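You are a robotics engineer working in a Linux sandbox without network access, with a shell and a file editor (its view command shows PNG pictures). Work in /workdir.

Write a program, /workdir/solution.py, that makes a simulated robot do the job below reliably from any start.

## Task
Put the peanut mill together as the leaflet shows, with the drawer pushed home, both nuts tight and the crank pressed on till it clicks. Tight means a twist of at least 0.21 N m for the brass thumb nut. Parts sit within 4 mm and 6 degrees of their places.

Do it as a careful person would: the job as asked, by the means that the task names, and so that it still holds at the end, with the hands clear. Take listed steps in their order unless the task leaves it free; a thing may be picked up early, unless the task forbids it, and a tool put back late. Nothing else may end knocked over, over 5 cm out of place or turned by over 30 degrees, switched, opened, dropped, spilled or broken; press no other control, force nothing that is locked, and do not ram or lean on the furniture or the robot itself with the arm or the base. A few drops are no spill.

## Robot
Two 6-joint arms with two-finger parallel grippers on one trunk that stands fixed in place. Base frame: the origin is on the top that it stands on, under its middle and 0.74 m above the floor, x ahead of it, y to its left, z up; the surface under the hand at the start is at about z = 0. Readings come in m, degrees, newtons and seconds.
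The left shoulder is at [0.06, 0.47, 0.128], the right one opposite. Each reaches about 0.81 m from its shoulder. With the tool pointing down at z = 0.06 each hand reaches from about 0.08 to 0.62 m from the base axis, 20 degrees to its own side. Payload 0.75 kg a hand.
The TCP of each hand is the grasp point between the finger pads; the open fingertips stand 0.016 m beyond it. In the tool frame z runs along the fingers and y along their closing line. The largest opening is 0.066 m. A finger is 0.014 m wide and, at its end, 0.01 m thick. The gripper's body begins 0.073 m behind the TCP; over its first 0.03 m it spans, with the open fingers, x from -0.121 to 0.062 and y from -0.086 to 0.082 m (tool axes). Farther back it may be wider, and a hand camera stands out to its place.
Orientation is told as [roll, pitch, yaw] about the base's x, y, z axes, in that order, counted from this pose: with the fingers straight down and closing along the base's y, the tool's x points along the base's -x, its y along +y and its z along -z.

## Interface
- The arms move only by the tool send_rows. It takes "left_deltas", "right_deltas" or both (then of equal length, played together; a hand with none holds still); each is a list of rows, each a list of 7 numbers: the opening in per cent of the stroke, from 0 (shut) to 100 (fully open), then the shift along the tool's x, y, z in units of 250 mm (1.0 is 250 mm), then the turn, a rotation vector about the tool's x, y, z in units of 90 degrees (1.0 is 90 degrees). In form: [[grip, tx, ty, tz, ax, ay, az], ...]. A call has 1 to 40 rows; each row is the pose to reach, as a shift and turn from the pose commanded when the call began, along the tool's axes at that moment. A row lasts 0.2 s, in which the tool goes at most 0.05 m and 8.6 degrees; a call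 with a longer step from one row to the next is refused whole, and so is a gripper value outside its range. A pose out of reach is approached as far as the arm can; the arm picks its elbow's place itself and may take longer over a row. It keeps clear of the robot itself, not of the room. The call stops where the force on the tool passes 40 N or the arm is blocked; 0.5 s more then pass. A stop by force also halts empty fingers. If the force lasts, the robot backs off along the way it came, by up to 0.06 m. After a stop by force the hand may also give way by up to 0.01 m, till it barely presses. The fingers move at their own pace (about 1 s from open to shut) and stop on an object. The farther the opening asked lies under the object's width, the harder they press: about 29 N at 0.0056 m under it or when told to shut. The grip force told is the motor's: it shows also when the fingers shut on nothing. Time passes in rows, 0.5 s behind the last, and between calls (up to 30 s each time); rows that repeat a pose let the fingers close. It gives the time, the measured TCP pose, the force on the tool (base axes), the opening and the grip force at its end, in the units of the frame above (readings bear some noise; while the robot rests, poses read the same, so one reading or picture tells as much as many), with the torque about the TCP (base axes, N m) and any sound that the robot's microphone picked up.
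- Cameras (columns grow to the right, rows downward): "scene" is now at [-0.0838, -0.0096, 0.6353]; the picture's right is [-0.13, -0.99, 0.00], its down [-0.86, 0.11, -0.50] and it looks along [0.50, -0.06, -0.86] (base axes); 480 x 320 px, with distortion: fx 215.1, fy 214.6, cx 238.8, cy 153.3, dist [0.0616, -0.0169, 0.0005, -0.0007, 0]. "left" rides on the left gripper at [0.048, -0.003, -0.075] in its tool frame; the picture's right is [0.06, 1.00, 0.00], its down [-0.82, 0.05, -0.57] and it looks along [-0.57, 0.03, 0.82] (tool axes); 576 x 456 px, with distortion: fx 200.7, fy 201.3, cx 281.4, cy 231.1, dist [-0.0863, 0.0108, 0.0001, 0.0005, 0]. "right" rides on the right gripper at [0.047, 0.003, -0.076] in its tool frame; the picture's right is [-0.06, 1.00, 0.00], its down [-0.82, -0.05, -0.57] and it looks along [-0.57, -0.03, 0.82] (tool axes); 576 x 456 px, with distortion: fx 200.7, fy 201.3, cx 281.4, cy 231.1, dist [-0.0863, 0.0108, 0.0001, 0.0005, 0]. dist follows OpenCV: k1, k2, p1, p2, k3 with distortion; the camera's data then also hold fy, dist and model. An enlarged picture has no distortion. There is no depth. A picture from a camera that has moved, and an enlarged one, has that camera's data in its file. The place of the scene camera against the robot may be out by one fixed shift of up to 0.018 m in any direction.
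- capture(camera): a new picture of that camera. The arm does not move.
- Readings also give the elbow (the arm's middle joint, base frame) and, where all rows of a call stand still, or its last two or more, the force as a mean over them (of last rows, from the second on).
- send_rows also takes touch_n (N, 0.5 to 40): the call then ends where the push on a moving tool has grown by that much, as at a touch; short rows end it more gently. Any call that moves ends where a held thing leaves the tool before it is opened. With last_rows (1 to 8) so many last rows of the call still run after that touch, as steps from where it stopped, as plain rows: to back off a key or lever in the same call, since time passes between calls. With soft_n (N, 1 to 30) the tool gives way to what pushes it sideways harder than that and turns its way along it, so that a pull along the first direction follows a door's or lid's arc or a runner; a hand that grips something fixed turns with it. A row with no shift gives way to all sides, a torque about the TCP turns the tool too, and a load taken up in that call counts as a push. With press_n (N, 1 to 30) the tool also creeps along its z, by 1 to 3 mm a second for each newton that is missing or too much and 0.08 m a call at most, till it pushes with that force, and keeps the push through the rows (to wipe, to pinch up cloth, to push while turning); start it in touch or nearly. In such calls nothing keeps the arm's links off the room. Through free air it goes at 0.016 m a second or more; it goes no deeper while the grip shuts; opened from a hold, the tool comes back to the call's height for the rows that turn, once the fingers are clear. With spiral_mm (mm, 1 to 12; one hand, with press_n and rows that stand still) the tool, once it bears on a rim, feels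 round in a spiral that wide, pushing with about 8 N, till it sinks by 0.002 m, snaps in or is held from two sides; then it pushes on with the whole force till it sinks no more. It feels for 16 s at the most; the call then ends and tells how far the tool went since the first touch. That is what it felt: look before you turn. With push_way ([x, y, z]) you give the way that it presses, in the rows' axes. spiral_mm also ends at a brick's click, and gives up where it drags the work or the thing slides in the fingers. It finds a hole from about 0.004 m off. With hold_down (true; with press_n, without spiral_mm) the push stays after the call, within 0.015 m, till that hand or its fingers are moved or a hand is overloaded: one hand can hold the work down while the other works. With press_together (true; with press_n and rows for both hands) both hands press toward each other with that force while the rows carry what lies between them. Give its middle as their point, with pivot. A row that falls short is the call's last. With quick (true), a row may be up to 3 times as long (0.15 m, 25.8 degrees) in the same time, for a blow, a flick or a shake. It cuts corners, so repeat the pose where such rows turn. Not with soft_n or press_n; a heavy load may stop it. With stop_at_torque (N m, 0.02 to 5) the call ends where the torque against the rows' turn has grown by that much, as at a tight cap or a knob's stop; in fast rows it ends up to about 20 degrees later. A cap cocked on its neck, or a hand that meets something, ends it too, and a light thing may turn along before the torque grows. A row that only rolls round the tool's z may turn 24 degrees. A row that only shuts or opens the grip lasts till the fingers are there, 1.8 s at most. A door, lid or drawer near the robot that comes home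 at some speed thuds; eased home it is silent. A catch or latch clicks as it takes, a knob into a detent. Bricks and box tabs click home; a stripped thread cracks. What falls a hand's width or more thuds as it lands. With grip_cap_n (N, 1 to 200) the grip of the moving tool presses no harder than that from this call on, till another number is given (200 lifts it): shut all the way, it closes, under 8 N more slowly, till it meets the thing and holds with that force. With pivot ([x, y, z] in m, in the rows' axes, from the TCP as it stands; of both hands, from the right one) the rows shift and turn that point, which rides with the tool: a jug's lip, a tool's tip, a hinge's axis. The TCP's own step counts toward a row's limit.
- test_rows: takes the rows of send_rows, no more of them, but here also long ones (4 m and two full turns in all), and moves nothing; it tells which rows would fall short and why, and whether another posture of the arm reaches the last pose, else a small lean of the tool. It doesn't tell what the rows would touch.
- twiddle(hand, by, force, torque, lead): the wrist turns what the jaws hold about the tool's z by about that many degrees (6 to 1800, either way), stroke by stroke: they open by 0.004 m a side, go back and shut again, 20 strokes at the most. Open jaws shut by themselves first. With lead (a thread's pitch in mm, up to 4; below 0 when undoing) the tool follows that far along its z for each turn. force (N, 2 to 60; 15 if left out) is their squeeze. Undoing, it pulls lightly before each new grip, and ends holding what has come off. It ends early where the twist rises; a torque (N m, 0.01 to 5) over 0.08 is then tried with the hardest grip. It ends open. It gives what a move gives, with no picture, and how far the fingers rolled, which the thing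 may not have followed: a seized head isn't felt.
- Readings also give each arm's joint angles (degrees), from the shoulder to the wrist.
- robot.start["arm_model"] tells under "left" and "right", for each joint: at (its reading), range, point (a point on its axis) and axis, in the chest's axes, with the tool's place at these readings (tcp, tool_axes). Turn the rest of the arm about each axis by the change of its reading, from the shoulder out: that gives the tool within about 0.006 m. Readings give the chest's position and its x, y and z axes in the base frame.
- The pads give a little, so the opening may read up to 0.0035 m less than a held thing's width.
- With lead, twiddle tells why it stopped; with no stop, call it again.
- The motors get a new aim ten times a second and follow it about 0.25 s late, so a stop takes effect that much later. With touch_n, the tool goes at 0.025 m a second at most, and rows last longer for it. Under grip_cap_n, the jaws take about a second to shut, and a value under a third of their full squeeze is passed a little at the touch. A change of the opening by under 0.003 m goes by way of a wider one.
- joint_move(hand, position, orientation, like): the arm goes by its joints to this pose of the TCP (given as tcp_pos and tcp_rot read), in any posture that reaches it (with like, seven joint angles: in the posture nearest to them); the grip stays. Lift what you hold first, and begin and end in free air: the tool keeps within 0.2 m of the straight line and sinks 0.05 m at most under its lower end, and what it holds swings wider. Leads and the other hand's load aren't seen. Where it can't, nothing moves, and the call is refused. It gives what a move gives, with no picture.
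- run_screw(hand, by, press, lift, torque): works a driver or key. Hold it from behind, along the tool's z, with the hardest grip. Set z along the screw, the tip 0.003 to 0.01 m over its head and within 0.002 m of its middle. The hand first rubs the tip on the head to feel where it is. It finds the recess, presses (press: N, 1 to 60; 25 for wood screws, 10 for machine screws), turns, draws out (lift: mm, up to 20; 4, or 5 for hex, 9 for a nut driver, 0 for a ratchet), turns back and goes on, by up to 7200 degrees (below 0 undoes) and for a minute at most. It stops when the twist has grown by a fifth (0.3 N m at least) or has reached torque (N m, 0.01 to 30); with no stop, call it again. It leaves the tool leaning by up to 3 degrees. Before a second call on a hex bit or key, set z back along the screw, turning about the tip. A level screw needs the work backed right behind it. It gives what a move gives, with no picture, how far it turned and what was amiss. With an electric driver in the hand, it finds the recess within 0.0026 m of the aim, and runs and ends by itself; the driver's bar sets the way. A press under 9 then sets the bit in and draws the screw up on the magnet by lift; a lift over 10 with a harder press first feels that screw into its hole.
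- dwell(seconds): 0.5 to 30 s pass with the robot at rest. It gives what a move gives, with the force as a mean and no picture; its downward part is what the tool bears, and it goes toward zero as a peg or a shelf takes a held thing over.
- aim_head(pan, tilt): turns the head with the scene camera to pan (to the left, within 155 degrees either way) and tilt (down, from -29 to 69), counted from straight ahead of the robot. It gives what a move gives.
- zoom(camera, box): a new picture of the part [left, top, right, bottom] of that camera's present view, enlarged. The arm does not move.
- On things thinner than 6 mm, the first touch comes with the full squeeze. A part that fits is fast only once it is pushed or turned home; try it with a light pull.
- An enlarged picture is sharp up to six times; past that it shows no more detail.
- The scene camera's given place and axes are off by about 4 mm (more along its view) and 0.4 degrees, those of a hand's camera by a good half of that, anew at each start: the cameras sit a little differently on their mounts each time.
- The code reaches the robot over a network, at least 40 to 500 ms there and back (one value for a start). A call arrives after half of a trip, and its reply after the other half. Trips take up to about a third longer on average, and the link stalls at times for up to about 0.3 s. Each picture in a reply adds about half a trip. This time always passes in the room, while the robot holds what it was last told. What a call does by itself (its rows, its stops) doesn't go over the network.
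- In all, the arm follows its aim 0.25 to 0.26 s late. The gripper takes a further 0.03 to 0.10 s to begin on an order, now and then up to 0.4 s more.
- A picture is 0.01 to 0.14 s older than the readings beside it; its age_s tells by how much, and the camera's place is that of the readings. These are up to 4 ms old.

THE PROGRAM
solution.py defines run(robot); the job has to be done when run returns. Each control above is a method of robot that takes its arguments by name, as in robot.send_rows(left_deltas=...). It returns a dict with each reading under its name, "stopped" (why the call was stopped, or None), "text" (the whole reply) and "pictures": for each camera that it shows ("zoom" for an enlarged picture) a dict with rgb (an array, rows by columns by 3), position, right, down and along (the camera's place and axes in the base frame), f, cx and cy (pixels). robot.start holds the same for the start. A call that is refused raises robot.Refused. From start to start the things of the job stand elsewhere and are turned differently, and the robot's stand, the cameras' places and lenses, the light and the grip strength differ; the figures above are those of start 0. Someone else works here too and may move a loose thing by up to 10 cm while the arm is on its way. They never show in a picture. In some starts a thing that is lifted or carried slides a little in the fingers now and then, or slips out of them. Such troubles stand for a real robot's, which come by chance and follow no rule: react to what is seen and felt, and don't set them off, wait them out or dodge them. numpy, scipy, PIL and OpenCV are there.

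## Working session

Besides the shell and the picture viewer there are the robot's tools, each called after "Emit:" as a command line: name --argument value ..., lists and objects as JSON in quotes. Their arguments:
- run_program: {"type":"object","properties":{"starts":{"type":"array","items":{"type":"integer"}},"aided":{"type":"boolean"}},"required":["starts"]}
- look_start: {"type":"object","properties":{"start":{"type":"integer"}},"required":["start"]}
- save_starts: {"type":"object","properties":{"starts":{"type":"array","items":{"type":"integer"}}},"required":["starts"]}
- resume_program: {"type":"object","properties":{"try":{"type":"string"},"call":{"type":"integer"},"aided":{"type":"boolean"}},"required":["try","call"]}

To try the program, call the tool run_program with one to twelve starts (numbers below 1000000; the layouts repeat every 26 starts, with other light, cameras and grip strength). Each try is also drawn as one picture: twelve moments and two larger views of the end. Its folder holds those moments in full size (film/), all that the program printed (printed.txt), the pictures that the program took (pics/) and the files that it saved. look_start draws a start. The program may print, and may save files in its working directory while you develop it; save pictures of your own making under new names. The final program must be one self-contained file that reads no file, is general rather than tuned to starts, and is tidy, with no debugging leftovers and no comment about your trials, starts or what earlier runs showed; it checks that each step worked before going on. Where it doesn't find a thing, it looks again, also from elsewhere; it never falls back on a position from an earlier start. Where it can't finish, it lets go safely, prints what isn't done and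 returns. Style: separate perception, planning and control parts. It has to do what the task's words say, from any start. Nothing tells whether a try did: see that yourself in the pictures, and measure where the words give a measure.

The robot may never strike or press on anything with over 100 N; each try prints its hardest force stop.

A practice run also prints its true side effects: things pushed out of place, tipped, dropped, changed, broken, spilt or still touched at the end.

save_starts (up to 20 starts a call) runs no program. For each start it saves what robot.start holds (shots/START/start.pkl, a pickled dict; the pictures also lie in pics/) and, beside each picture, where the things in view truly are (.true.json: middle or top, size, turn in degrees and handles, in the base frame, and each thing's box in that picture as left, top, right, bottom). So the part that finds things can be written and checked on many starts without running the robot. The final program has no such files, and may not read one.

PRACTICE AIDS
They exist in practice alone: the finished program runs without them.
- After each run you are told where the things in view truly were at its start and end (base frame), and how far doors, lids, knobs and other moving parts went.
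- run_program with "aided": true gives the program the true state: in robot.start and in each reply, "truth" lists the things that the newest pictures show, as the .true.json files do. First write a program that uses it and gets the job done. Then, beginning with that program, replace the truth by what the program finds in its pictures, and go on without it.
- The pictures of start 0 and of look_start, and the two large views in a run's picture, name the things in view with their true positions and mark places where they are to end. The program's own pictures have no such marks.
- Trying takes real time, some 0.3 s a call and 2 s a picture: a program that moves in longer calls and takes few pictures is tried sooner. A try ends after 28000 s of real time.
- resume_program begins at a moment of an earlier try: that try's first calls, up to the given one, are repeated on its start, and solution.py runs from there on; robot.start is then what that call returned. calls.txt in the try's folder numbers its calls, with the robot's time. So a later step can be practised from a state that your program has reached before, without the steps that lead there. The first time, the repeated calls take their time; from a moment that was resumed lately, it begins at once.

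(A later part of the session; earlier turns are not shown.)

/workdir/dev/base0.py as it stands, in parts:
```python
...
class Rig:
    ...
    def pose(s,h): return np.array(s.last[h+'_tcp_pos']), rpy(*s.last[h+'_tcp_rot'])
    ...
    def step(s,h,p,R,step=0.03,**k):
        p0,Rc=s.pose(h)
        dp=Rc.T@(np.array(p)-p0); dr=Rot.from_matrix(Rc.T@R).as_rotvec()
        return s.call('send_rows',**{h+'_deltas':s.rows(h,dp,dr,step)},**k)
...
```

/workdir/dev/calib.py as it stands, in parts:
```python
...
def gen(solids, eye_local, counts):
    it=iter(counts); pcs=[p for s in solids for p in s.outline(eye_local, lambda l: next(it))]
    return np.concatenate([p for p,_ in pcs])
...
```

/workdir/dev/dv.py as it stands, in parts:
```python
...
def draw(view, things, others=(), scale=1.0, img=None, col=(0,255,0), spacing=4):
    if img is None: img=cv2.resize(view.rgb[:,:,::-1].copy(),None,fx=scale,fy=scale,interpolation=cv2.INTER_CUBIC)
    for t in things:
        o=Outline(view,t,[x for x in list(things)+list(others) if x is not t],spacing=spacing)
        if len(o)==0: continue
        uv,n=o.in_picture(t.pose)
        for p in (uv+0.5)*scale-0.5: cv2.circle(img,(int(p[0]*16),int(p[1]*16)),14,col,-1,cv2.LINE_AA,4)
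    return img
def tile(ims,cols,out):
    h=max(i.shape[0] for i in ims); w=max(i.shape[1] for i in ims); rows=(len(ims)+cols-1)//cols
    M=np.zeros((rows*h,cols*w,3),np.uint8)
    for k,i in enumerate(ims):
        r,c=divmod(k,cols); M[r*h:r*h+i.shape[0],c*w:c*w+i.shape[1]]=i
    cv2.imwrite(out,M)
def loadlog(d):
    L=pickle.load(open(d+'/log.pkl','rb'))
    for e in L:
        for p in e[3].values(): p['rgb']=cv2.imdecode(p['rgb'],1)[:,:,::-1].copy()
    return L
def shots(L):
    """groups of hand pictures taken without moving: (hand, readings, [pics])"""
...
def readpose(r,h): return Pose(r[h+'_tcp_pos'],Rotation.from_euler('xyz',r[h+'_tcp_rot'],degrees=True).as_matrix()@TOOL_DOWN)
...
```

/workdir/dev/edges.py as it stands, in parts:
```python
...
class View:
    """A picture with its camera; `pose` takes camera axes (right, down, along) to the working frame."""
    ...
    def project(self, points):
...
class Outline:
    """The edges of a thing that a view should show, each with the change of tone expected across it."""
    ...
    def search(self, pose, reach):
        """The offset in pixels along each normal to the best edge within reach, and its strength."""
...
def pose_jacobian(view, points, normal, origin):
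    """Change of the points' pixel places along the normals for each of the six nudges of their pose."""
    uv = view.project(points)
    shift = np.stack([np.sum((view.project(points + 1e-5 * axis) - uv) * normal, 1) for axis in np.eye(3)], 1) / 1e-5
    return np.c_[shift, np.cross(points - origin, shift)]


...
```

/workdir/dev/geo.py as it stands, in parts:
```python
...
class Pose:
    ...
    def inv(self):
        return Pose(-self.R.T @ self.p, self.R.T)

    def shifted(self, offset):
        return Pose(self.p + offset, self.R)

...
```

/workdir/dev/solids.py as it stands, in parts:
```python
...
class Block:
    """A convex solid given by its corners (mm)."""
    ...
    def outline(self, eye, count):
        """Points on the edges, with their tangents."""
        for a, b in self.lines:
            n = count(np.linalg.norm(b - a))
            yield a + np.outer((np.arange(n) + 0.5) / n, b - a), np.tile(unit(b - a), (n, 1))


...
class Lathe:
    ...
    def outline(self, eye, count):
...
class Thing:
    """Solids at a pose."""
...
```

View /tmp/a.png

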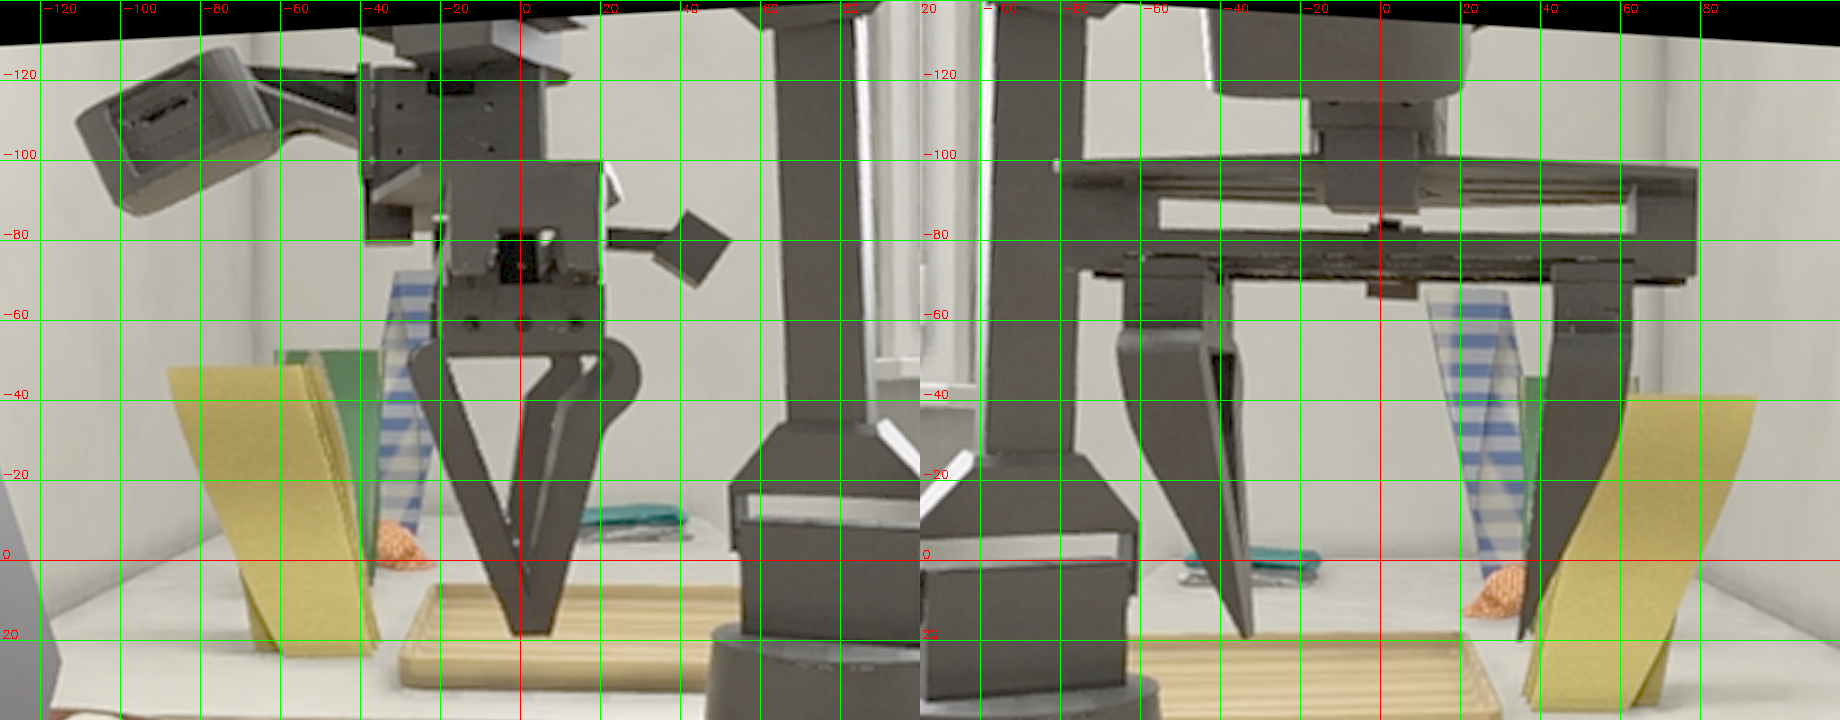

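```bash
cd /workdir
cat > dev/cal_fing.py <<'EOF'
exec(open('/workdir/dev/calib.py').read())
def mk(gap):
    def make(d):
        out=[]
        for s in(-1,1):
            g=gap*500
            c=[(d['xa'],d['y0'],d['zt']),(d['xb'],d['y0'],d['zt']),(d['xa'],d['y1'],d['zt']),(d['xb'],d['y1'],d['zt']),
               (d['xc'],d['y2'],-15),(d['xd'],d['y2'],-15),(d['xc'],d['y3'],-15),(d['xd'],d['y3'],-15)]
            out.append(Block([(x,s*(g+y),z) for x,y,z in c],IRON,[(0,1),(1,3),(0,4),(3,7),(1,5)]))
        return out
    return make
dims=dict(xa=-2,xb=8,y0=0,y1=1.5,zt=18,xc=-15,xd=17,y2=3.5,y3=14)
if __name__=='__main__':
    import itertools
    G=[]
    for s in range(13):
        st=pickle.load(open(f'shots/{s}/start.pkl','rb'))
        for h in('left','right'):
            T=readpose(st,h); G.append(dict(views=[View(st['pictures'][h],T.inv())],gaps=[st[h+'_finger_gap']],pose=Pose(),s=s,h=h))
    S=shots(loadlog('runs/005_start0'))
    for k,h in((0,'left'),(1,'right')):
        for i in((6,8) if h=='left' else (7,9)):
            _,r,pics=S[i]; G[k]['views'].append(View(pics[-1],readpose(r,h).inv())); G[k]['gaps'].append(r[h+'_finger_gap'])
    from scipy.optimize import least_squares
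    keys=list(dims); d0=np.array([dims[k] for k in keys],float)
    for reach in(9,7,5,4,3,3,2):
        rows=[];offs=[];ws=[]
        for gi,g in enumerate(G):
            for v,gap in zip(g['views'],g['gaps']):
                make=mk(gap); sol=make(dims); pose=g['pose']; o=Outline(v,Thing(sol,pose),(),TABLE,spacing=3)
                uv,n,found,val=o.search(pose,reach*(v.f[0]/200)**.7)
                eye=pose.inv()(v.pose.p); pixel=max(np.linalg.norm(pose.p-v.pose.p),0.06)/v.f[0]; counts=[]
                def cnt(l): counts.append(int(np.clip(l/(pixel*3.0),3,90))); return counts[-1]
                [p for s in sol for p in s.outline(eye,cnt)]
                J=np.zeros((len(o),9+3*len(G)))
                for j,k in enumerate(keys): J[:,j]=np.sum((v.project(pose(gen(make({**dims,k:dims[k]+.02}),eye,counts)[o.index]))-uv)*n,1)/.02
                J[:,9+3*gi:12+3*gi]=pose_jacobian(v,pose(o.local),n,pose.p)[:,:3]/1000
                rows.append(J);offs.append(found);ws.append(o.weight*val**2/(val**2+.3**2))
        J,offs,ws=map(np.concatenate,(rows,offs,ws)); step=np.zeros(J.shape[1])
        K=np.diag(np.r_[np.ones(9)/2**2,np.ones(3*len(G))/2**2]); drift=np.r_[np.array([dims[k] for k in keys])-d0,np.concatenate([g['pose'].p*1000 for g in G])]
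        for sc in(1,.6,.4,.3,.3):
            w=ws/(1+((offs-J@step)/max(reach*sc,.7))**2)**2/1.0**2; H=(J.T*w)@J+K; step=np.linalg.solve(H,J.T@(w*offs)-K@drift)
        for j,k in enumerate(keys): dims[k]+=step[j]
        for gi,g in enumerate(G): g['pose']=g['pose'].shifted(step[9+3*gi:12+3*gi]/1000)
    sd=np.sqrt(np.diag(np.linalg.inv(H))); print(np.mean(np.abs(offs-J@step)<1),', '.join('%s=%.2f(%.2f)'%(k,dims[k],sd[j]) for j,k in enumerate(keys)))
    for g in G: print(g['s'],g['h'],g['pose'].p*1000,g['views'][0].pose.p*1000,g['views'][0].f[0])
    tile([draw(G[k]['views'][i],[Thing(mk(G[k]['gaps'][i])(dims),G[k]['pose'])],spacing=8) for k,i in((0,1),(0,2),(1,1))],3,'/tmp/a.png')
EOF
python3 dev/cal_fing.py
```

```text
0.7952459016393443 xa=-1.95(0.39), xb=8.45(0.38), y0=0.21(0.09), y1=0.34(0.15), zt=16.79(0.46), xc=-15.93(0.54), xd=17.56(0.38), y2=4.69(0.19), y3=4.95(0.23)
0 left [ 2.64  0.22 -0.16] [ 48.75  -2.49 -74.88] 200.7
0 right [-1.82  0.08  2.96] [ 47.41   3.05 -75.78] 200.7
1 left [ 0.11 -2.28 -1.86] [ 46.57  -3.49 -75.7 ] 200.7
1 right [-0.02 -1.02  0.13] [ 47.14   2.38 -75.79] 200.7
2 left [0.8  1.49 0.44] [ 46.54  -2.76 -75.83] 200.7
2 right [-3.01  0.8  -0.4 ] [ 46.83   2.54 -75.82] 200.7
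3 left [-0.13 -1.63  1.65] [ 47.29  -3.95 -75.63] 200.7
3 right [ 3.57  0.83 -0.91] [ 47.3    2.37 -75.9 ] 200.7
4 left [-3.47  1.03  2.91] [ 46.57  -2.07 -75.77] 200.7
4 right [-3.02  1.98  2.33] [ 46.59   2.85 -76.02] 200.7
5 left [ 0.67 -0.04 -3.47] [ 47.7   -2.47 -75.78] 200.7
5 right [ 1.85 -0.23  0.73] [ 46.96   2.99 -75.89] 200.7
6 left [-0.61  0.16 -1.61] [ 47.21  -1.87 -75.68] 200.7
6 right [-0.3   0.71  1.77] [ 47.14   3.45 -75.71] 200.7
7 left [ 3.49 -0.21 -1.43] [ 47.39  -3.64 -75.82] 200.7
7 right [-0.94 -1.16  2.78] [ 47.28   2.77 -75.8 ] 200.7
8 left [ 0.96  1.26 -1.45] [ 46.17  -1.71 -75.97] 200.7
8 right [ 3.    0.7  -0.18] [ 46.85   3.02 -75.6 ] 200.7
9 left [-2.7  -0.93 -0.32] [ 47.24  -3.62 -75.67] 200.7
9 right [ 0.04 -1.14 -2.41] [ 47.41   2.35 -75.87] 200.7
10 left [ 0.43  0.26 -3.54] [ 45.93  -2.53 -75.64] 200.7
10 right [ 0.08  1.04 -2.21] [ 46.45   2.59 -75.59] 200.7
11 left [0.86 2.83 1.85] [ 47.47  -3.29 -75.58] 200.7
11 right [0.13 0.01 0.32] [ 47.29   2.46 -75.7 ] 200.7
12 left [-0.96 -0.78 -2.13] [ 46.3   -2.26 -75.8 ] 200.7
12 right [-1.55 -1.7   2.31] [ 46.52   3.2  -75.99] 200.7
```

View /tmp/a.png

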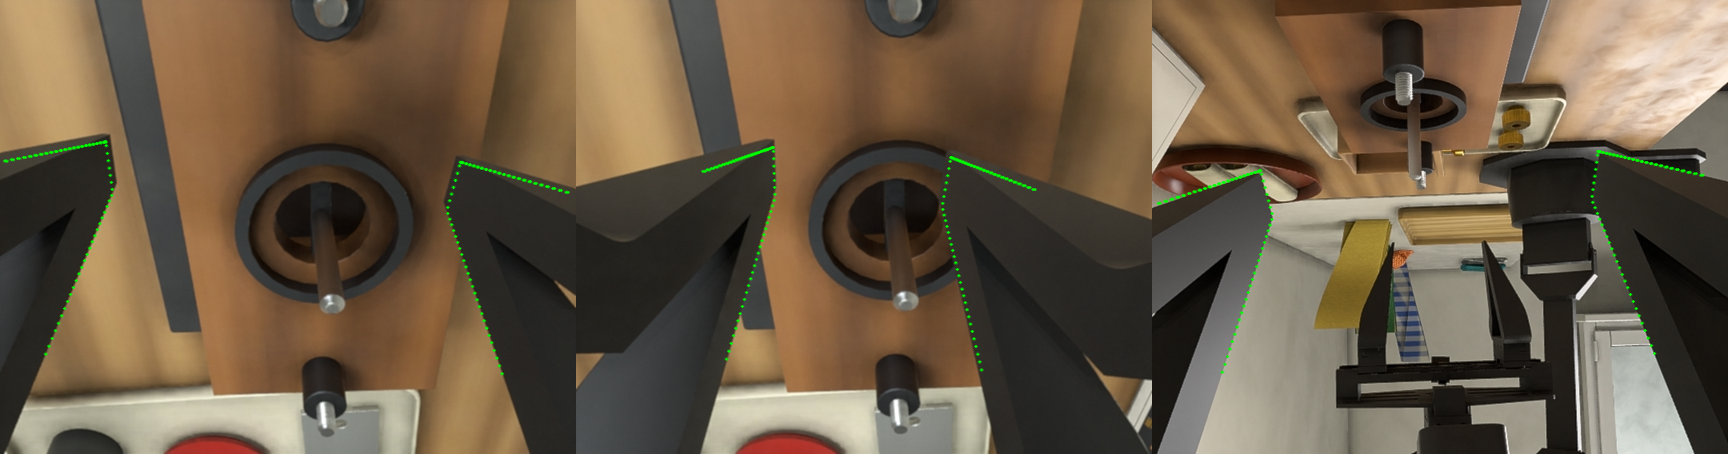

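```bash
cd /workdir; ls -la . dev runs shots; wc -l dev/*.py
```

```text
.:
total 36
drwxr-xr-x  7 agent agent 4096 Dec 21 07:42 .
drwxr-xr-x 22 root  root  4096 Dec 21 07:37 ..
drwxr-xr-x  2 agent agent 4096 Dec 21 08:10 dev
-rw-r--r--  1 agent agent  692 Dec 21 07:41 mont.py
drwxr-xr-x  2 agent agent 4096 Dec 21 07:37 pics
drwxr-xr-x  6 agent agent 4096 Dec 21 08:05 runs
drwxr-xr-x 15 agent agent 4096 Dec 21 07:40 shots
-rw-r--r--  1 agent agent 3541 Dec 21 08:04 solution.py
drwxr-xr-x  3 agent agent 4096 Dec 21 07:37 start0

dev:
total 76
drwxr-xr-x 2 agent agent  4096 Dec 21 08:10 .
drwxr-xr-x 7 agent agent  4096 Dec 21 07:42 ..
-rw-r--r-- 1 agent agent  1954 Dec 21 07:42 base0.py
-rw-r--r-- 1 agent agent  1764 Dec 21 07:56 cal_body.py
-rw-r--r-- 1 agent agent  2400 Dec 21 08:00 cal_dr.py
-rw-r--r-- 1 agent agent  3123 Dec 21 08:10 cal_fing.py
-rw-r--r-- 1 agent agent  3499 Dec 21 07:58 cal_parts.py
-rw-r--r-- 1 agent agent  2635 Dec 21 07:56 calib.py
-rw-r--r-- 1 agent agent  2164 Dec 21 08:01 dv.py
-rw-r--r-- 1 agent agent 11977 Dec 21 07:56 edges.py
-rw-r--r-- 1 agent agent  2091 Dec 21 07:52 geo.py
-rw-r--r-- 1 agent agent  2279 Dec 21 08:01 kin.py
-rw-r--r-- 1 agent agent  1199 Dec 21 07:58 mat.py
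-rw-r--r-- 1 agent agent  2816 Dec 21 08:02 shapes.py
-rw-r--r-- 1 agent agent  5350 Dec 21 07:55 solids.py

runs:
total 24
drwxr-xr-x 6 agent agent 4096 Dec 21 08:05 .
drwxr-xr-x 7 agent agent 4096 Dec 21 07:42 ..
drwxr-xr-x 4 agent agent 4096 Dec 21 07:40 002_start0
drwxr-xr-x 4 agent agent 4096 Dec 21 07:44 003_start0
drwxr-xr-x 4 agent agent 4096 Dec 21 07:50 004_start0
drwxr-xr-x 4 agent agent 4096 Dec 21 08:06 005_start0

shots:
total 60
drwxr-xr-x 15 agent agent 4096 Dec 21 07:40 .
drwxr-xr-x  7 agent agent 4096 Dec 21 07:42 ..
drwxr-xr-x  3 agent agent 4096 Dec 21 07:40 0
drwxr-xr-x  3 agent agent 4096 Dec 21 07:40 1
drwxr-xr-x  3 agent agent 4096 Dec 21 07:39 10
drwxr-xr-x  3 agent agent 4096 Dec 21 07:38 11
drwxr-xr-x  3 agent agent 4096 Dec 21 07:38 12
drwxr-xr-x  3 agent agent 4096 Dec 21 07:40 2
drwxr-xr-x  3 agent agent 4096 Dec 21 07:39 3
drwxr-xr-x  3 agent agent 4096 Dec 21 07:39 4
drwxr-xr-x  3 agent agent 4096 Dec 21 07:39 5
drwxr-xr-x  3 agent agent 4096 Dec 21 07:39 6
drwxr-xr-x  3 agent agent 4096 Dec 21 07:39 7
drwxr-xr-x  3 agent agent 4096 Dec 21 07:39 8
drwxr-xr-x  3 agent agent 4096 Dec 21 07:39 9
   36 dev/base0.py
   27 dev/cal_body.py
   34 dev/cal_dr.py
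   47 dev/cal_fing.py
   42 dev/cal_parts.py
   43 dev/calib.py
   43 dev/dv.py
  220 dev/edges.py
   75 dev/geo.py
   48 dev/kin.py
   30 dev/mat.py
   39 dev/shapes.py
  116 dev/solids.py
  800 total
```

```bash
cd /workdir/dev; cat geo.py mat.py solids.py edges.py
```

```text
# ----------------------------------------------------------------------------
# Geometry
# ----------------------------------------------------------------------------
EX, EY, EZ = np.eye(3)
TOOL_DOWN = np.diag([-1.0, 1.0, -1.0])


def vec(*values):
    return np.array(values, float)


def unit(v):
    return v / (np.linalg.norm(v, axis=-1, keepdims=True) + 1e-12)


def rot(rotvec):
    return Rotation.from_rotvec(np.array(rotvec, float)).as_matrix()


def rotvec_of(matrix):
    return Rotation.from_matrix(matrix).as_rotvec()


def about(axis, degrees):
    return rot(np.asarray(axis, float) * np.radians(degrees))


def rot_between(a, b):
    """The smallest rotation that takes direction a to direction b."""
    axis = np.cross(a, b)
    return rot(unit(axis) * np.arctan2(np.linalg.norm(axis), a @ b))


def wrap(degrees, period=360.0):
    return (degrees + period / 2) % period - period / 2


class Pose:
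    """A rigid frame: rotation matrix R and origin p."""

    def __init__(self, p=(0, 0, 0), R=None):
        self.p = np.array(p, float)
        self.R = np.eye(3) if R is None else np.array(R, float)

    def __mul__(self, other):
        return Pose(self.p + self.R @ other.p, self.R @ other.R)

    def __call__(self, points):
        return np.asarray(points, float) @ self.R.T + self.p

    def inv(self):
        return Pose(-self.R.T @ self.p, self.R.T)

    def shifted(self, offset):
        return Pose(self.p + offset, self.R)

    def nudged(self, step):
        """Shift by step[:3] and turn about the own origin by step[3:], both in the outer axes."""
        return Pose(self.p + step[:3], rot(step[3:]) @ self.R)

    def minus(self, other):
        """The step by which `other` has to be nudged to become this pose."""
        return np.r_[self.p - other.p, rotvec_of(self.R @ other.R.T)]

    @property
    def yaw(self):
        return np.degrees(np.arctan2(self.R[1, 0], self.R[0, 0]))

    @property
    def lean(self):
        return np.degrees(np.arccos(np.clip(self.R[2, 2], -1, 1)))


def upright(p, yaw=0.0):
    return Pose(p, about(EZ, yaw))
MM = 0.001
PIXEL_ORIGIN = -0.5
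TONE_FLOOR = 18.0
EDGE_STEP = 0.08
EDGE_NOISE = 2.5

# Materials, with their usual colours. Shiny and unknown ones have none.
UNKNOWN, FINGER, IRON, WALNUT, BEECH, BRASS, RED, STEEL, CHROME, TRAY, TABLE = range(11)
COLOURS = {IRON: (55, 55, 56), WALNUT: (140, 85, 48), BEECH: (150, 110, 70), BRASS: (170, 130, 35),
           RED: (175, 50, 42), STEEL: (150, 150, 146), TRAY: (185, 180, 160), TABLE: (160, 120, 75)}


def contrast_tables():
    """Per pair of materials: the direction of the change of tone between them, and how far to trust it."""
    contrast, weight = np.zeros((11, 11, 3)), np.ones((11, 11))
    tone = {m: np.log(np.array(c) + TONE_FLOOR) for m, c in COLOURS.items()}
    for a in range(11):
        for b in range(11):
            if a in tone and b in tone and a != b:
                change = tone[a] - tone[b]
                if IRON not in (a, b):
                    change -= change.mean()
                if np.linalg.norm(change) > 0.25:
                    contrast[a, b] = change / np.linalg.norm(change)
            if a == b:
                weight[a, b] = 0.4
    return contrast, weight


CONTRAST, EDGE_WEIGHT = contrast_tables()
# ----------------------------------------------------------------------------
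# Perception: solids that can be ray-cast and outlined
# ----------------------------------------------------------------------------
class Block:
    """A convex solid given by its corners (mm)."""

    def __init__(self, corners, material, lines=()):
        self.corners = np.array(corners, float) * MM
        self.material = material
        self.lines = [(self.corners[a], self.corners[b]) for a, b in lines]
        self.planes = np.unique(np.round(ConvexHull(self.corners).equations, 7), axis=0)

    def hit(self, origin, rays):
        """Distance along each ray to the surface (inf for a miss), and the face that is met."""
        slope = rays @ self.planes[:, :3].T
        height = self.planes[:, :3] @ origin + self.planes[:, 3]
        t = -height / np.where(np.abs(slope) < 1e-12, 1e-12, slope)
        entries = np.where(slope < 0, t, -np.inf)
        enter, leave = entries.max(1), np.where(slope >= 0, t, np.inf).min(1)
        return np.where((enter < leave) & (enter > 0), enter, np.inf), entries.argmax(1)

    def outline(self, eye, count):
        """Points on the edges, with their tangents."""
        for a, b in self.lines:
            n = count(np.linalg.norm(b - a))
            yield a + np.outer((np.arange(n) + 0.5) / n, b - a), np.tile(unit(b - a), (n, 1))


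def box(x, y, z, material, tracked=True):
    corners = [(a, b, c) for a in x for b in y for c in z]
    lines = [(i, i | bit) for i in range(8) for bit in (1, 2, 4) if not i & bit]
    return Block(corners, material, lines if tracked else ())


class Lathe:
    """A solid of revolution given by a profile of (radius, height) pairs (mm)."""

    def __init__(self, profile, material, at=(0, 0, 0), axes=None, rims=None, sides=None):
        self.profile = np.array(profile, float) * MM
        self.material = material
        self.frame = Pose(vec(*at) * MM, axes)
        self.rims = range(len(profile)) if rims is None else rims
        self.sides = range(len(profile) - 1) if sides is None else sides

    def hit(self, origin, rays):
        o, d = self.frame.inv()(origin), rays @ self.frame.R
        best, face = np.full(len(d), np.inf), np.zeros(len(d), int)
        dz = np.where(np.abs(d[:, 2]) < 1e-9, 1e-9, d[:, 2])
        flat, inward, offset = d[:, 0] ** 2 + d[:, 1] ** 2, d[:, :2] @ o[:2], o[:2] @ o[:2]
        for k, ((r0, z0), (r1, z1)) in enumerate(zip(self.profile[:-1], self.profile[1:])):
            if abs(z1 - z0) < 1e-7:
                t = (z0 - o[2]) / dz
                r2 = offset + 2 * t * inward + t * t * flat
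                roots = [(t, (r2 >= min(r0, r1) ** 2) & (r2 <= max(r0, r1) ** 2))]
            else:
                slope = (r1 - r0) / (z1 - z0)
                r_eye = r0 + slope * (o[2] - z0)
                a = flat - (slope * dz) ** 2 + 1e-14
                b = inward - r_eye * slope * dz
                disc = b * b - a * (offset - r_eye ** 2)
                roots = []
                for sign in (-1, 1):
                    t = (-b + sign * np.sqrt(np.abs(disc))) / a
                    z = o[2] + t * dz
                    roots.append((t, (disc >= 0) & (z >= min(z0, z1)) & (z <= max(z0, z1))))
            for t, valid in roots:
                nearer = valid & (t > 0) & (t < best)
                best[nearer], face[nearer] = t[nearer], k
        return best, face

    def outline(self, eye, count):
        for r, z in self.profile[list(self.rims)]:
            if r > 1e-4:
                n = count(2 * np.pi * r)
                angle = (np.arange(n) + 0.5) * 2 * np.pi / n
                c, s = np.cos(angle), np.sin(angle)
                yield self.frame(np.c_[r * c, r * s, np.full(n, z)]), np.c_[-s, c, 0 * s] @ self.frame.R.T
        e = self.frame.inv()(eye)
        for k in self.sides:
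            (r0, z0), (r1, z1) = self.profile[k:k + 2]
            if abs(z1 - z0) < 1.5 * MM:
                continue
            cosine = (r0 + (r1 - r0) / (z1 - z0) * (e[2] - z0)) / (np.hypot(*e[:2]) + 1e-9)
            if abs(cosine) < 0.98:
                for sign in (-1, 1):
                    angle = np.arctan2(e[1], e[0]) + sign * np.arccos(cosine)
                    out = vec(np.cos(angle), np.sin(angle), 0)
                    a, b = self.frame(out * r0 + EZ * z0), self.frame(out * r1 + EZ * z1)
                    n = count(np.linalg.norm(b - a))
                    yield a + np.outer((np.arange(n) + 0.5) / n, b - a), np.tile(unit(b - a), (n, 1))


class Thing:
    """Solids at a pose."""

    def __init__(self, solids, pose):
        self.solids, self.pose = solids, pose

    def at(self, pose):
        return Thing(self.solids, pose)


def cast(eye, rays, things):
    """For each ray the distance to the first surface, that surface's number and its material."""
    depth, surface = np.full(len(rays), np.inf), np.full(len(rays), -1)
    material = np.full(len(rays), -1)
    number = 0
    for thing in things:
        origin, local = thing.pose.inv()(eye), rays @ thing.pose.R
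        for solid in thing.solids:
            t, face = solid.hit(origin, local)
            nearer = t < depth
            depth[nearer], surface[nearer] = t[nearer], number + face[nearer]
            material[nearer] = solid.material
            number += 100
    return depth, surface, material
# ----------------------------------------------------------------------------
# Perception: fitting the outlines of known shapes to pictures
# ----------------------------------------------------------------------------
class View:
    """A picture with its camera; `pose` takes camera axes (right, down, along) to the working frame."""

    def __init__(self, picture, correction=None):
        self.rgb = np.asarray(picture["rgb"])[:, :, :3]
        self.pose = Pose(picture["position"], np.c_[picture["right"], picture["down"], picture["along"]])
        self.pose.R = Rotation.from_matrix(self.pose.R).as_matrix()
        if correction is not None:
            self.pose = correction * self.pose
        self.f = vec(picture["f"], picture.get("fy", picture["f"]))
        self.centre = vec(picture["cx"], picture["cy"])
        self.dist = np.array(picture.get("dist", np.zeros(5)), float)
        self.size = vec(self.rgb.shape[1], self.rgb.shape[0])
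        self._blurred = {}

    def tones(self, sigma):
        """The blurred logarithm of the colours, in which edges do not depend on the light."""
        sigma = round(sigma, 1)
        if sigma not in self._blurred:
            smooth = cv2.GaussianBlur(self.rgb.astype(np.float32), (0, 0), sigma)
            self._blurred[sigma] = np.log(smooth + TONE_FLOOR)
        return self._blurred[sigma]

    def project(self, points):
        c = (np.asarray(points) - self.pose.p) @ self.pose.R
        xy = c[..., :2] / np.maximum(c[..., 2:], 1e-3)
        if self.dist.any():
            k1, k2, p1, p2 = self.dist[:4]
            x, y = xy[..., 0], xy[..., 1]
            r2 = np.minimum(x * x + y * y, 6.0)
            gain = 1 + k1 * r2 + k2 * r2 * r2
            xy = np.stack([x * gain + 2 * p1 * x * y + p2 * (r2 + 2 * x * x),
                           y * gain + p1 * (r2 + 2 * y * y) + 2 * p2 * x * y], -1)
        return xy * self.f + self.centre + PIXEL_ORIGIN

    def rays(self, uv):
        K = np.array([[self.f[0], 0, self.centre[0]], [0, self.f[1], self.centre[1]], [0, 0, 1]])
        points = (np.asarray(uv, float) - PIXEL_ORIGIN).reshape(-1, 1, 2)
        xy = cv2.undistortPoints(points, K, self.dist).reshape(-1, 2)
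        return unit(np.c_[xy, np.ones(len(xy))] @ self.pose.R.T)

    def shows(self, points, margin=3):
        uv = self.project(points)
        ahead = (np.asarray(points) - self.pose.p) @ self.pose.R[:, 2] > 0.015
        return ahead & np.all((uv > margin) & (uv < self.size - 1 - margin), -1)

    def sample(self, uv, sigma):
        shape = uv.shape[:-1]
        flat = uv.reshape(-1, 2).astype(np.float32)
        padded = np.zeros((-(-len(flat) // 1024) * 1024, 2), np.float32)
        padded[:len(flat)] = flat
        values = cv2.remap(self.tones(sigma), padded.reshape(-1, 1024, 2), None, cv2.INTER_LINEAR,
                           borderMode=cv2.BORDER_REPLICATE)
        return values.reshape(-1, 3)[:len(flat)].reshape(*shape, 3)


class Outline:
    """The edges of a thing that a view should show, each with the change of tone expected across it."""

    def __init__(self, view, thing, others=(), ground=None, spacing=6.0):
        eye = view.pose.p
        pixel = max(np.linalg.norm(thing.pose.p - eye), 0.06) / view.f[0]
        pieces = [piece for solid in thing.solids for piece in solid.outline(
            thing.pose.inv()(eye), lambda length: int(np.clip(length / (pixel * spacing), 3, 90)))]
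        local = np.concatenate([p for p, _ in pieces])
        tangents = np.concatenate([t for _, t in pieces])
        self.index = np.flatnonzero(view.shows(thing.pose(local)))
        local, tangents = local[self.index], tangents[self.index]
        points, along = thing.pose(local), tangents @ thing.pose.R.T
        sight = points - eye
        distance = np.linalg.norm(sight, axis=1)
        across = np.cross(unit(sight), along)
        broad = np.linalg.norm(across, axis=1) > 0.2
        across = unit(across) * (distance * 1.0 / view.f[0])[:, None]
        things = [thing, *others]
        depth_a, surface_a, material_a = cast(eye, unit(sight + across), things)
        depth_b, surface_b, material_b = cast(eye, unit(sight - across), things)
        keep = (broad & (surface_a != surface_b) & (np.minimum(depth_a, depth_b) > distance - 4 * MM)
                & (np.minimum(depth_a, depth_b) < distance + 12 * MM)
                & (material_a != FINGER) & (material_b != FINGER))
        behind = UNKNOWN if ground is None else ground
        material_a, material_b = (np.where(m < 0, behind, m)[keep] for m in (material_a, material_b))
        self.view, self.index = view, self.index[keep]
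        self.local, self.tangents = local[keep], tangents[keep]
        self.across = across[keep] @ thing.pose.R
        self.change = CONTRAST[material_a, material_b]
        self.signed = np.linalg.norm(self.change, axis=1) > 0
        self.weight = EDGE_WEIGHT[material_a, material_b]

    def __len__(self):
        return len(self.local)

    def in_picture(self, pose):
        """Pixel places and unit normals of the edge points for the thing at `pose`."""
        uv = self.view.project(pose(self.local))
        along = unit(self.view.project(pose(self.local + 1e-4 * self.tangents)) - uv)
        normal = np.c_[-along[:, 1], along[:, 0]]
        side = self.view.project(pose(self.local + self.across)) - uv
        return uv, normal * np.sign(np.sum(normal * side, 1))[:, None]

    def strength(self, step):
        """How well steps of tone (points, ..., 3) look like these edges."""
        extra = (slice(None),) + (None,) * (step.ndim - 2)
        size = np.linalg.norm(step, axis=-1)
        match = np.sum(step * self.change[extra], -1)
        return np.where(self.signed[extra], np.maximum(match, 0), size)

    def search(self, pose, reach):
        """The offset in pixels along each normal to the best edge within reach, and its strength."""
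        uv, normal = self.in_picture(pose)
        stride = max(0.5, reach / 14)
        sigma = max(0.8, stride)
        offsets = np.arange(-reach - 2 * stride, reach + 2.01 * stride, stride)
        along = np.c_[-normal[:, 1], normal[:, 0]] * 1.5
        places = uv[:, None] + normal[:, None] * offsets[None, :, None]
        tones = sum(self.view.sample(places + k * along[:, None], sigma) for k in (-1, 0, 1)) / 3
        levels = np.exp(tones)
        slope = (levels[:, 2:] - levels[:, :-2]) / (2 * stride) * max(sigma, 1.2) * 2.5
        steep = np.linalg.norm(slope, axis=2)
        value = self.strength(slope / levels[:, 1:-1])[:, 1:-1]
        left, middle, right = steep[:, :-2], steep[:, 1:-1], steep[:, 2:]
        offsets = offsets[2:-2]
        merit = value / (value + EDGE_STEP) * np.exp(-0.5 * (offsets / (0.8 * reach)) ** 2)
        merit[(middle < left) | (middle < right)] = 0
        pick = (np.arange(len(uv)), merit.argmax(1))
        bend = np.minimum(left[pick] - 2 * middle[pick] + right[pick], -1e-6)
        found = offsets[pick[1]] + stride * np.clip(0.5 * (left[pick] - right[pick]) / bend, -0.5, 0.5)
        return uv, normal, found, np.where(merit[pick] > 0, value[pick], 0.0)


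class Fit:
    """A fitted pose, the share of its edges that the pictures confirm, and its covariance."""

    def __init__(self, pose, support, count, covariance):
        self.pose, self.support, self.count, self.covariance = pose, support, count, covariance


def pose_jacobian(view, points, normal, origin):
    """Change of the points' pixel places along the normals for each of the six nudges of their pose."""
    uv = view.project(points)
    shift = np.stack([np.sum((view.project(points + 1e-5 * axis) - uv) * normal, 1) for axis in np.eye(3)], 1) / 1e-5
    return np.c_[shift, np.cross(points - origin, shift)]


def fit_pose(views, thing, prior, others=(), ground=None, reaches=(10, 7, 5, 3, 2), start=None):
    """Refine a thing's pose against the views; `prior` is the 6 x 6 covariance about thing.pose."""
    pose = thing.pose if start is None else start
    stiffness = np.linalg.inv(prior)
    information, support, count = stiffness, 0.0, 0
    for reach in reaches:
        rows, offsets, weights, nominal = [], [], [], []
        for view in views:
            outline = Outline(view, thing.at(pose), others, ground)
            if len(outline) < 3:
                continue
            _, normal, found, value = outline.search(pose, reach)
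            rows.append(pose_jacobian(view, pose(outline.local), normal, pose.p))
            offsets.append(found)
            weights.append(outline.weight * value ** 2 / (value ** 2 + EDGE_STEP ** 2))
            nominal.append(outline.weight)
        if not rows:
            return Fit(pose, 0.0, 0, prior)
        J, offsets, weights, nominal = map(np.concatenate, (rows, offsets, weights, nominal))
        step, drift = np.zeros(6), pose.minus(thing.pose)
        for scale in (1.0, 0.6, 0.4, 0.3, 0.25, 0.25):
            width = max(reach * scale, 0.6)
            w = weights / (1 + ((offsets - J @ step) / width) ** 2) ** 2 / (EDGE_NOISE * max(1, reach / 3)) ** 2
            information = (J.T * w) @ J + stiffness
            step = np.linalg.solve(information, J.T @ (w * offsets) - stiffness @ drift)
        pose = pose.nudged(step)
        support = np.sum(weights * (np.abs(offsets - J @ step) < 1.3)) / np.sum(nominal)
        count = len(offsets)
    return Fit(pose, support, count, np.linalg.inv(information))


def spread(shift, lean, spin):
    """A pose covariance from deviations in mm (one or three) and degrees (about level axes and z)."""
    return np.diag(np.r_[np.ones(3) * shift * MM, np.radians([lean, lean, spin])] ** 2)


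def edge_scores(outline, pose, steps, blur, limit=160):
    """How well the picture shows the outline for each of the nudges `steps` of `pose`."""
    view = outline.view
    some = np.unique(np.linspace(0, len(outline) - 1, limit).astype(int))
    turns = Rotation.from_rotvec(steps[:, 3:]).as_matrix()
    origins = pose.p + steps[:, :3]
    arms, across = outline.local[some] @ pose.R.T, outline.across[some] @ pose.R.T
    points = np.einsum("kij,nj->nki", turns, arms) + origins
    uv = view.project(points)
    normal = unit(view.project(points + np.einsum("kij,nj->nki", turns, across)) - uv) * blur * 1.3
    step = view.sample(uv + normal, blur) - view.sample(uv - normal, blur)
    size = np.where(outline.signed[some, None], np.maximum(np.einsum("nkc,nc->nk", step, outline.change[some]), 0),
                    0.7 * np.linalg.norm(step, axis=2))
    return outline.weight[some] @ (size / (size + 2 * EDGE_STEP)) / outline.weight[some].sum()


def hunt_pose(views, thing, prior, others=(), ground=None, tries=3):
    """Like fit_pose, for a pose that may be far out: it first samples the whole prior."""
    outlines = [o for o in (Outline(view, thing, others, ground) for view in views) if len(o) >= 8]
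    if not outlines:
        return Fit(thing.pose, 0.0, 0, prior)
    root = np.linalg.cholesky(prior)
    random = np.random.default_rng(0)
    widest = max(np.sqrt(np.mean((pose_jacobian(
        o.view, thing.pose(o.local), o.in_picture(thing.pose)[1], thing.pose.p) @ root) ** 2) * 6) for o in outlines)
    draws, scatter = 1.3 * random.standard_normal((1500, 6)), 1.0
    for level in range(4):
        blur = float(np.clip(widest * scatter / 4, 1.5, 9))
        scores = sum(len(o) * edge_scores(o, thing.pose, draws @ root.T, blur) for o in outlines)
        scores = scores / sum(map(len, outlines)) - 0.002 * np.sum(draws ** 2, 1)
        best = draws[np.argsort(-scores)[:25]]
        scatter *= 0.5
        draws = np.r_[best, np.repeat(best, 24, 0) + scatter * 0.8 * random.standard_normal((600, 6))]
    fits = [fit_pose(views, thing, prior, others, ground, reaches=(8, 5, 3), start=thing.pose.nudged(root @ draw))
            for draw in best[::8][:tries]]
    winner = max(fits, key=lambda fit: fit.support)
    return fit_pose(views, thing, prior, others, ground, reaches=(3, 2, 2), start=winner.pose)
```

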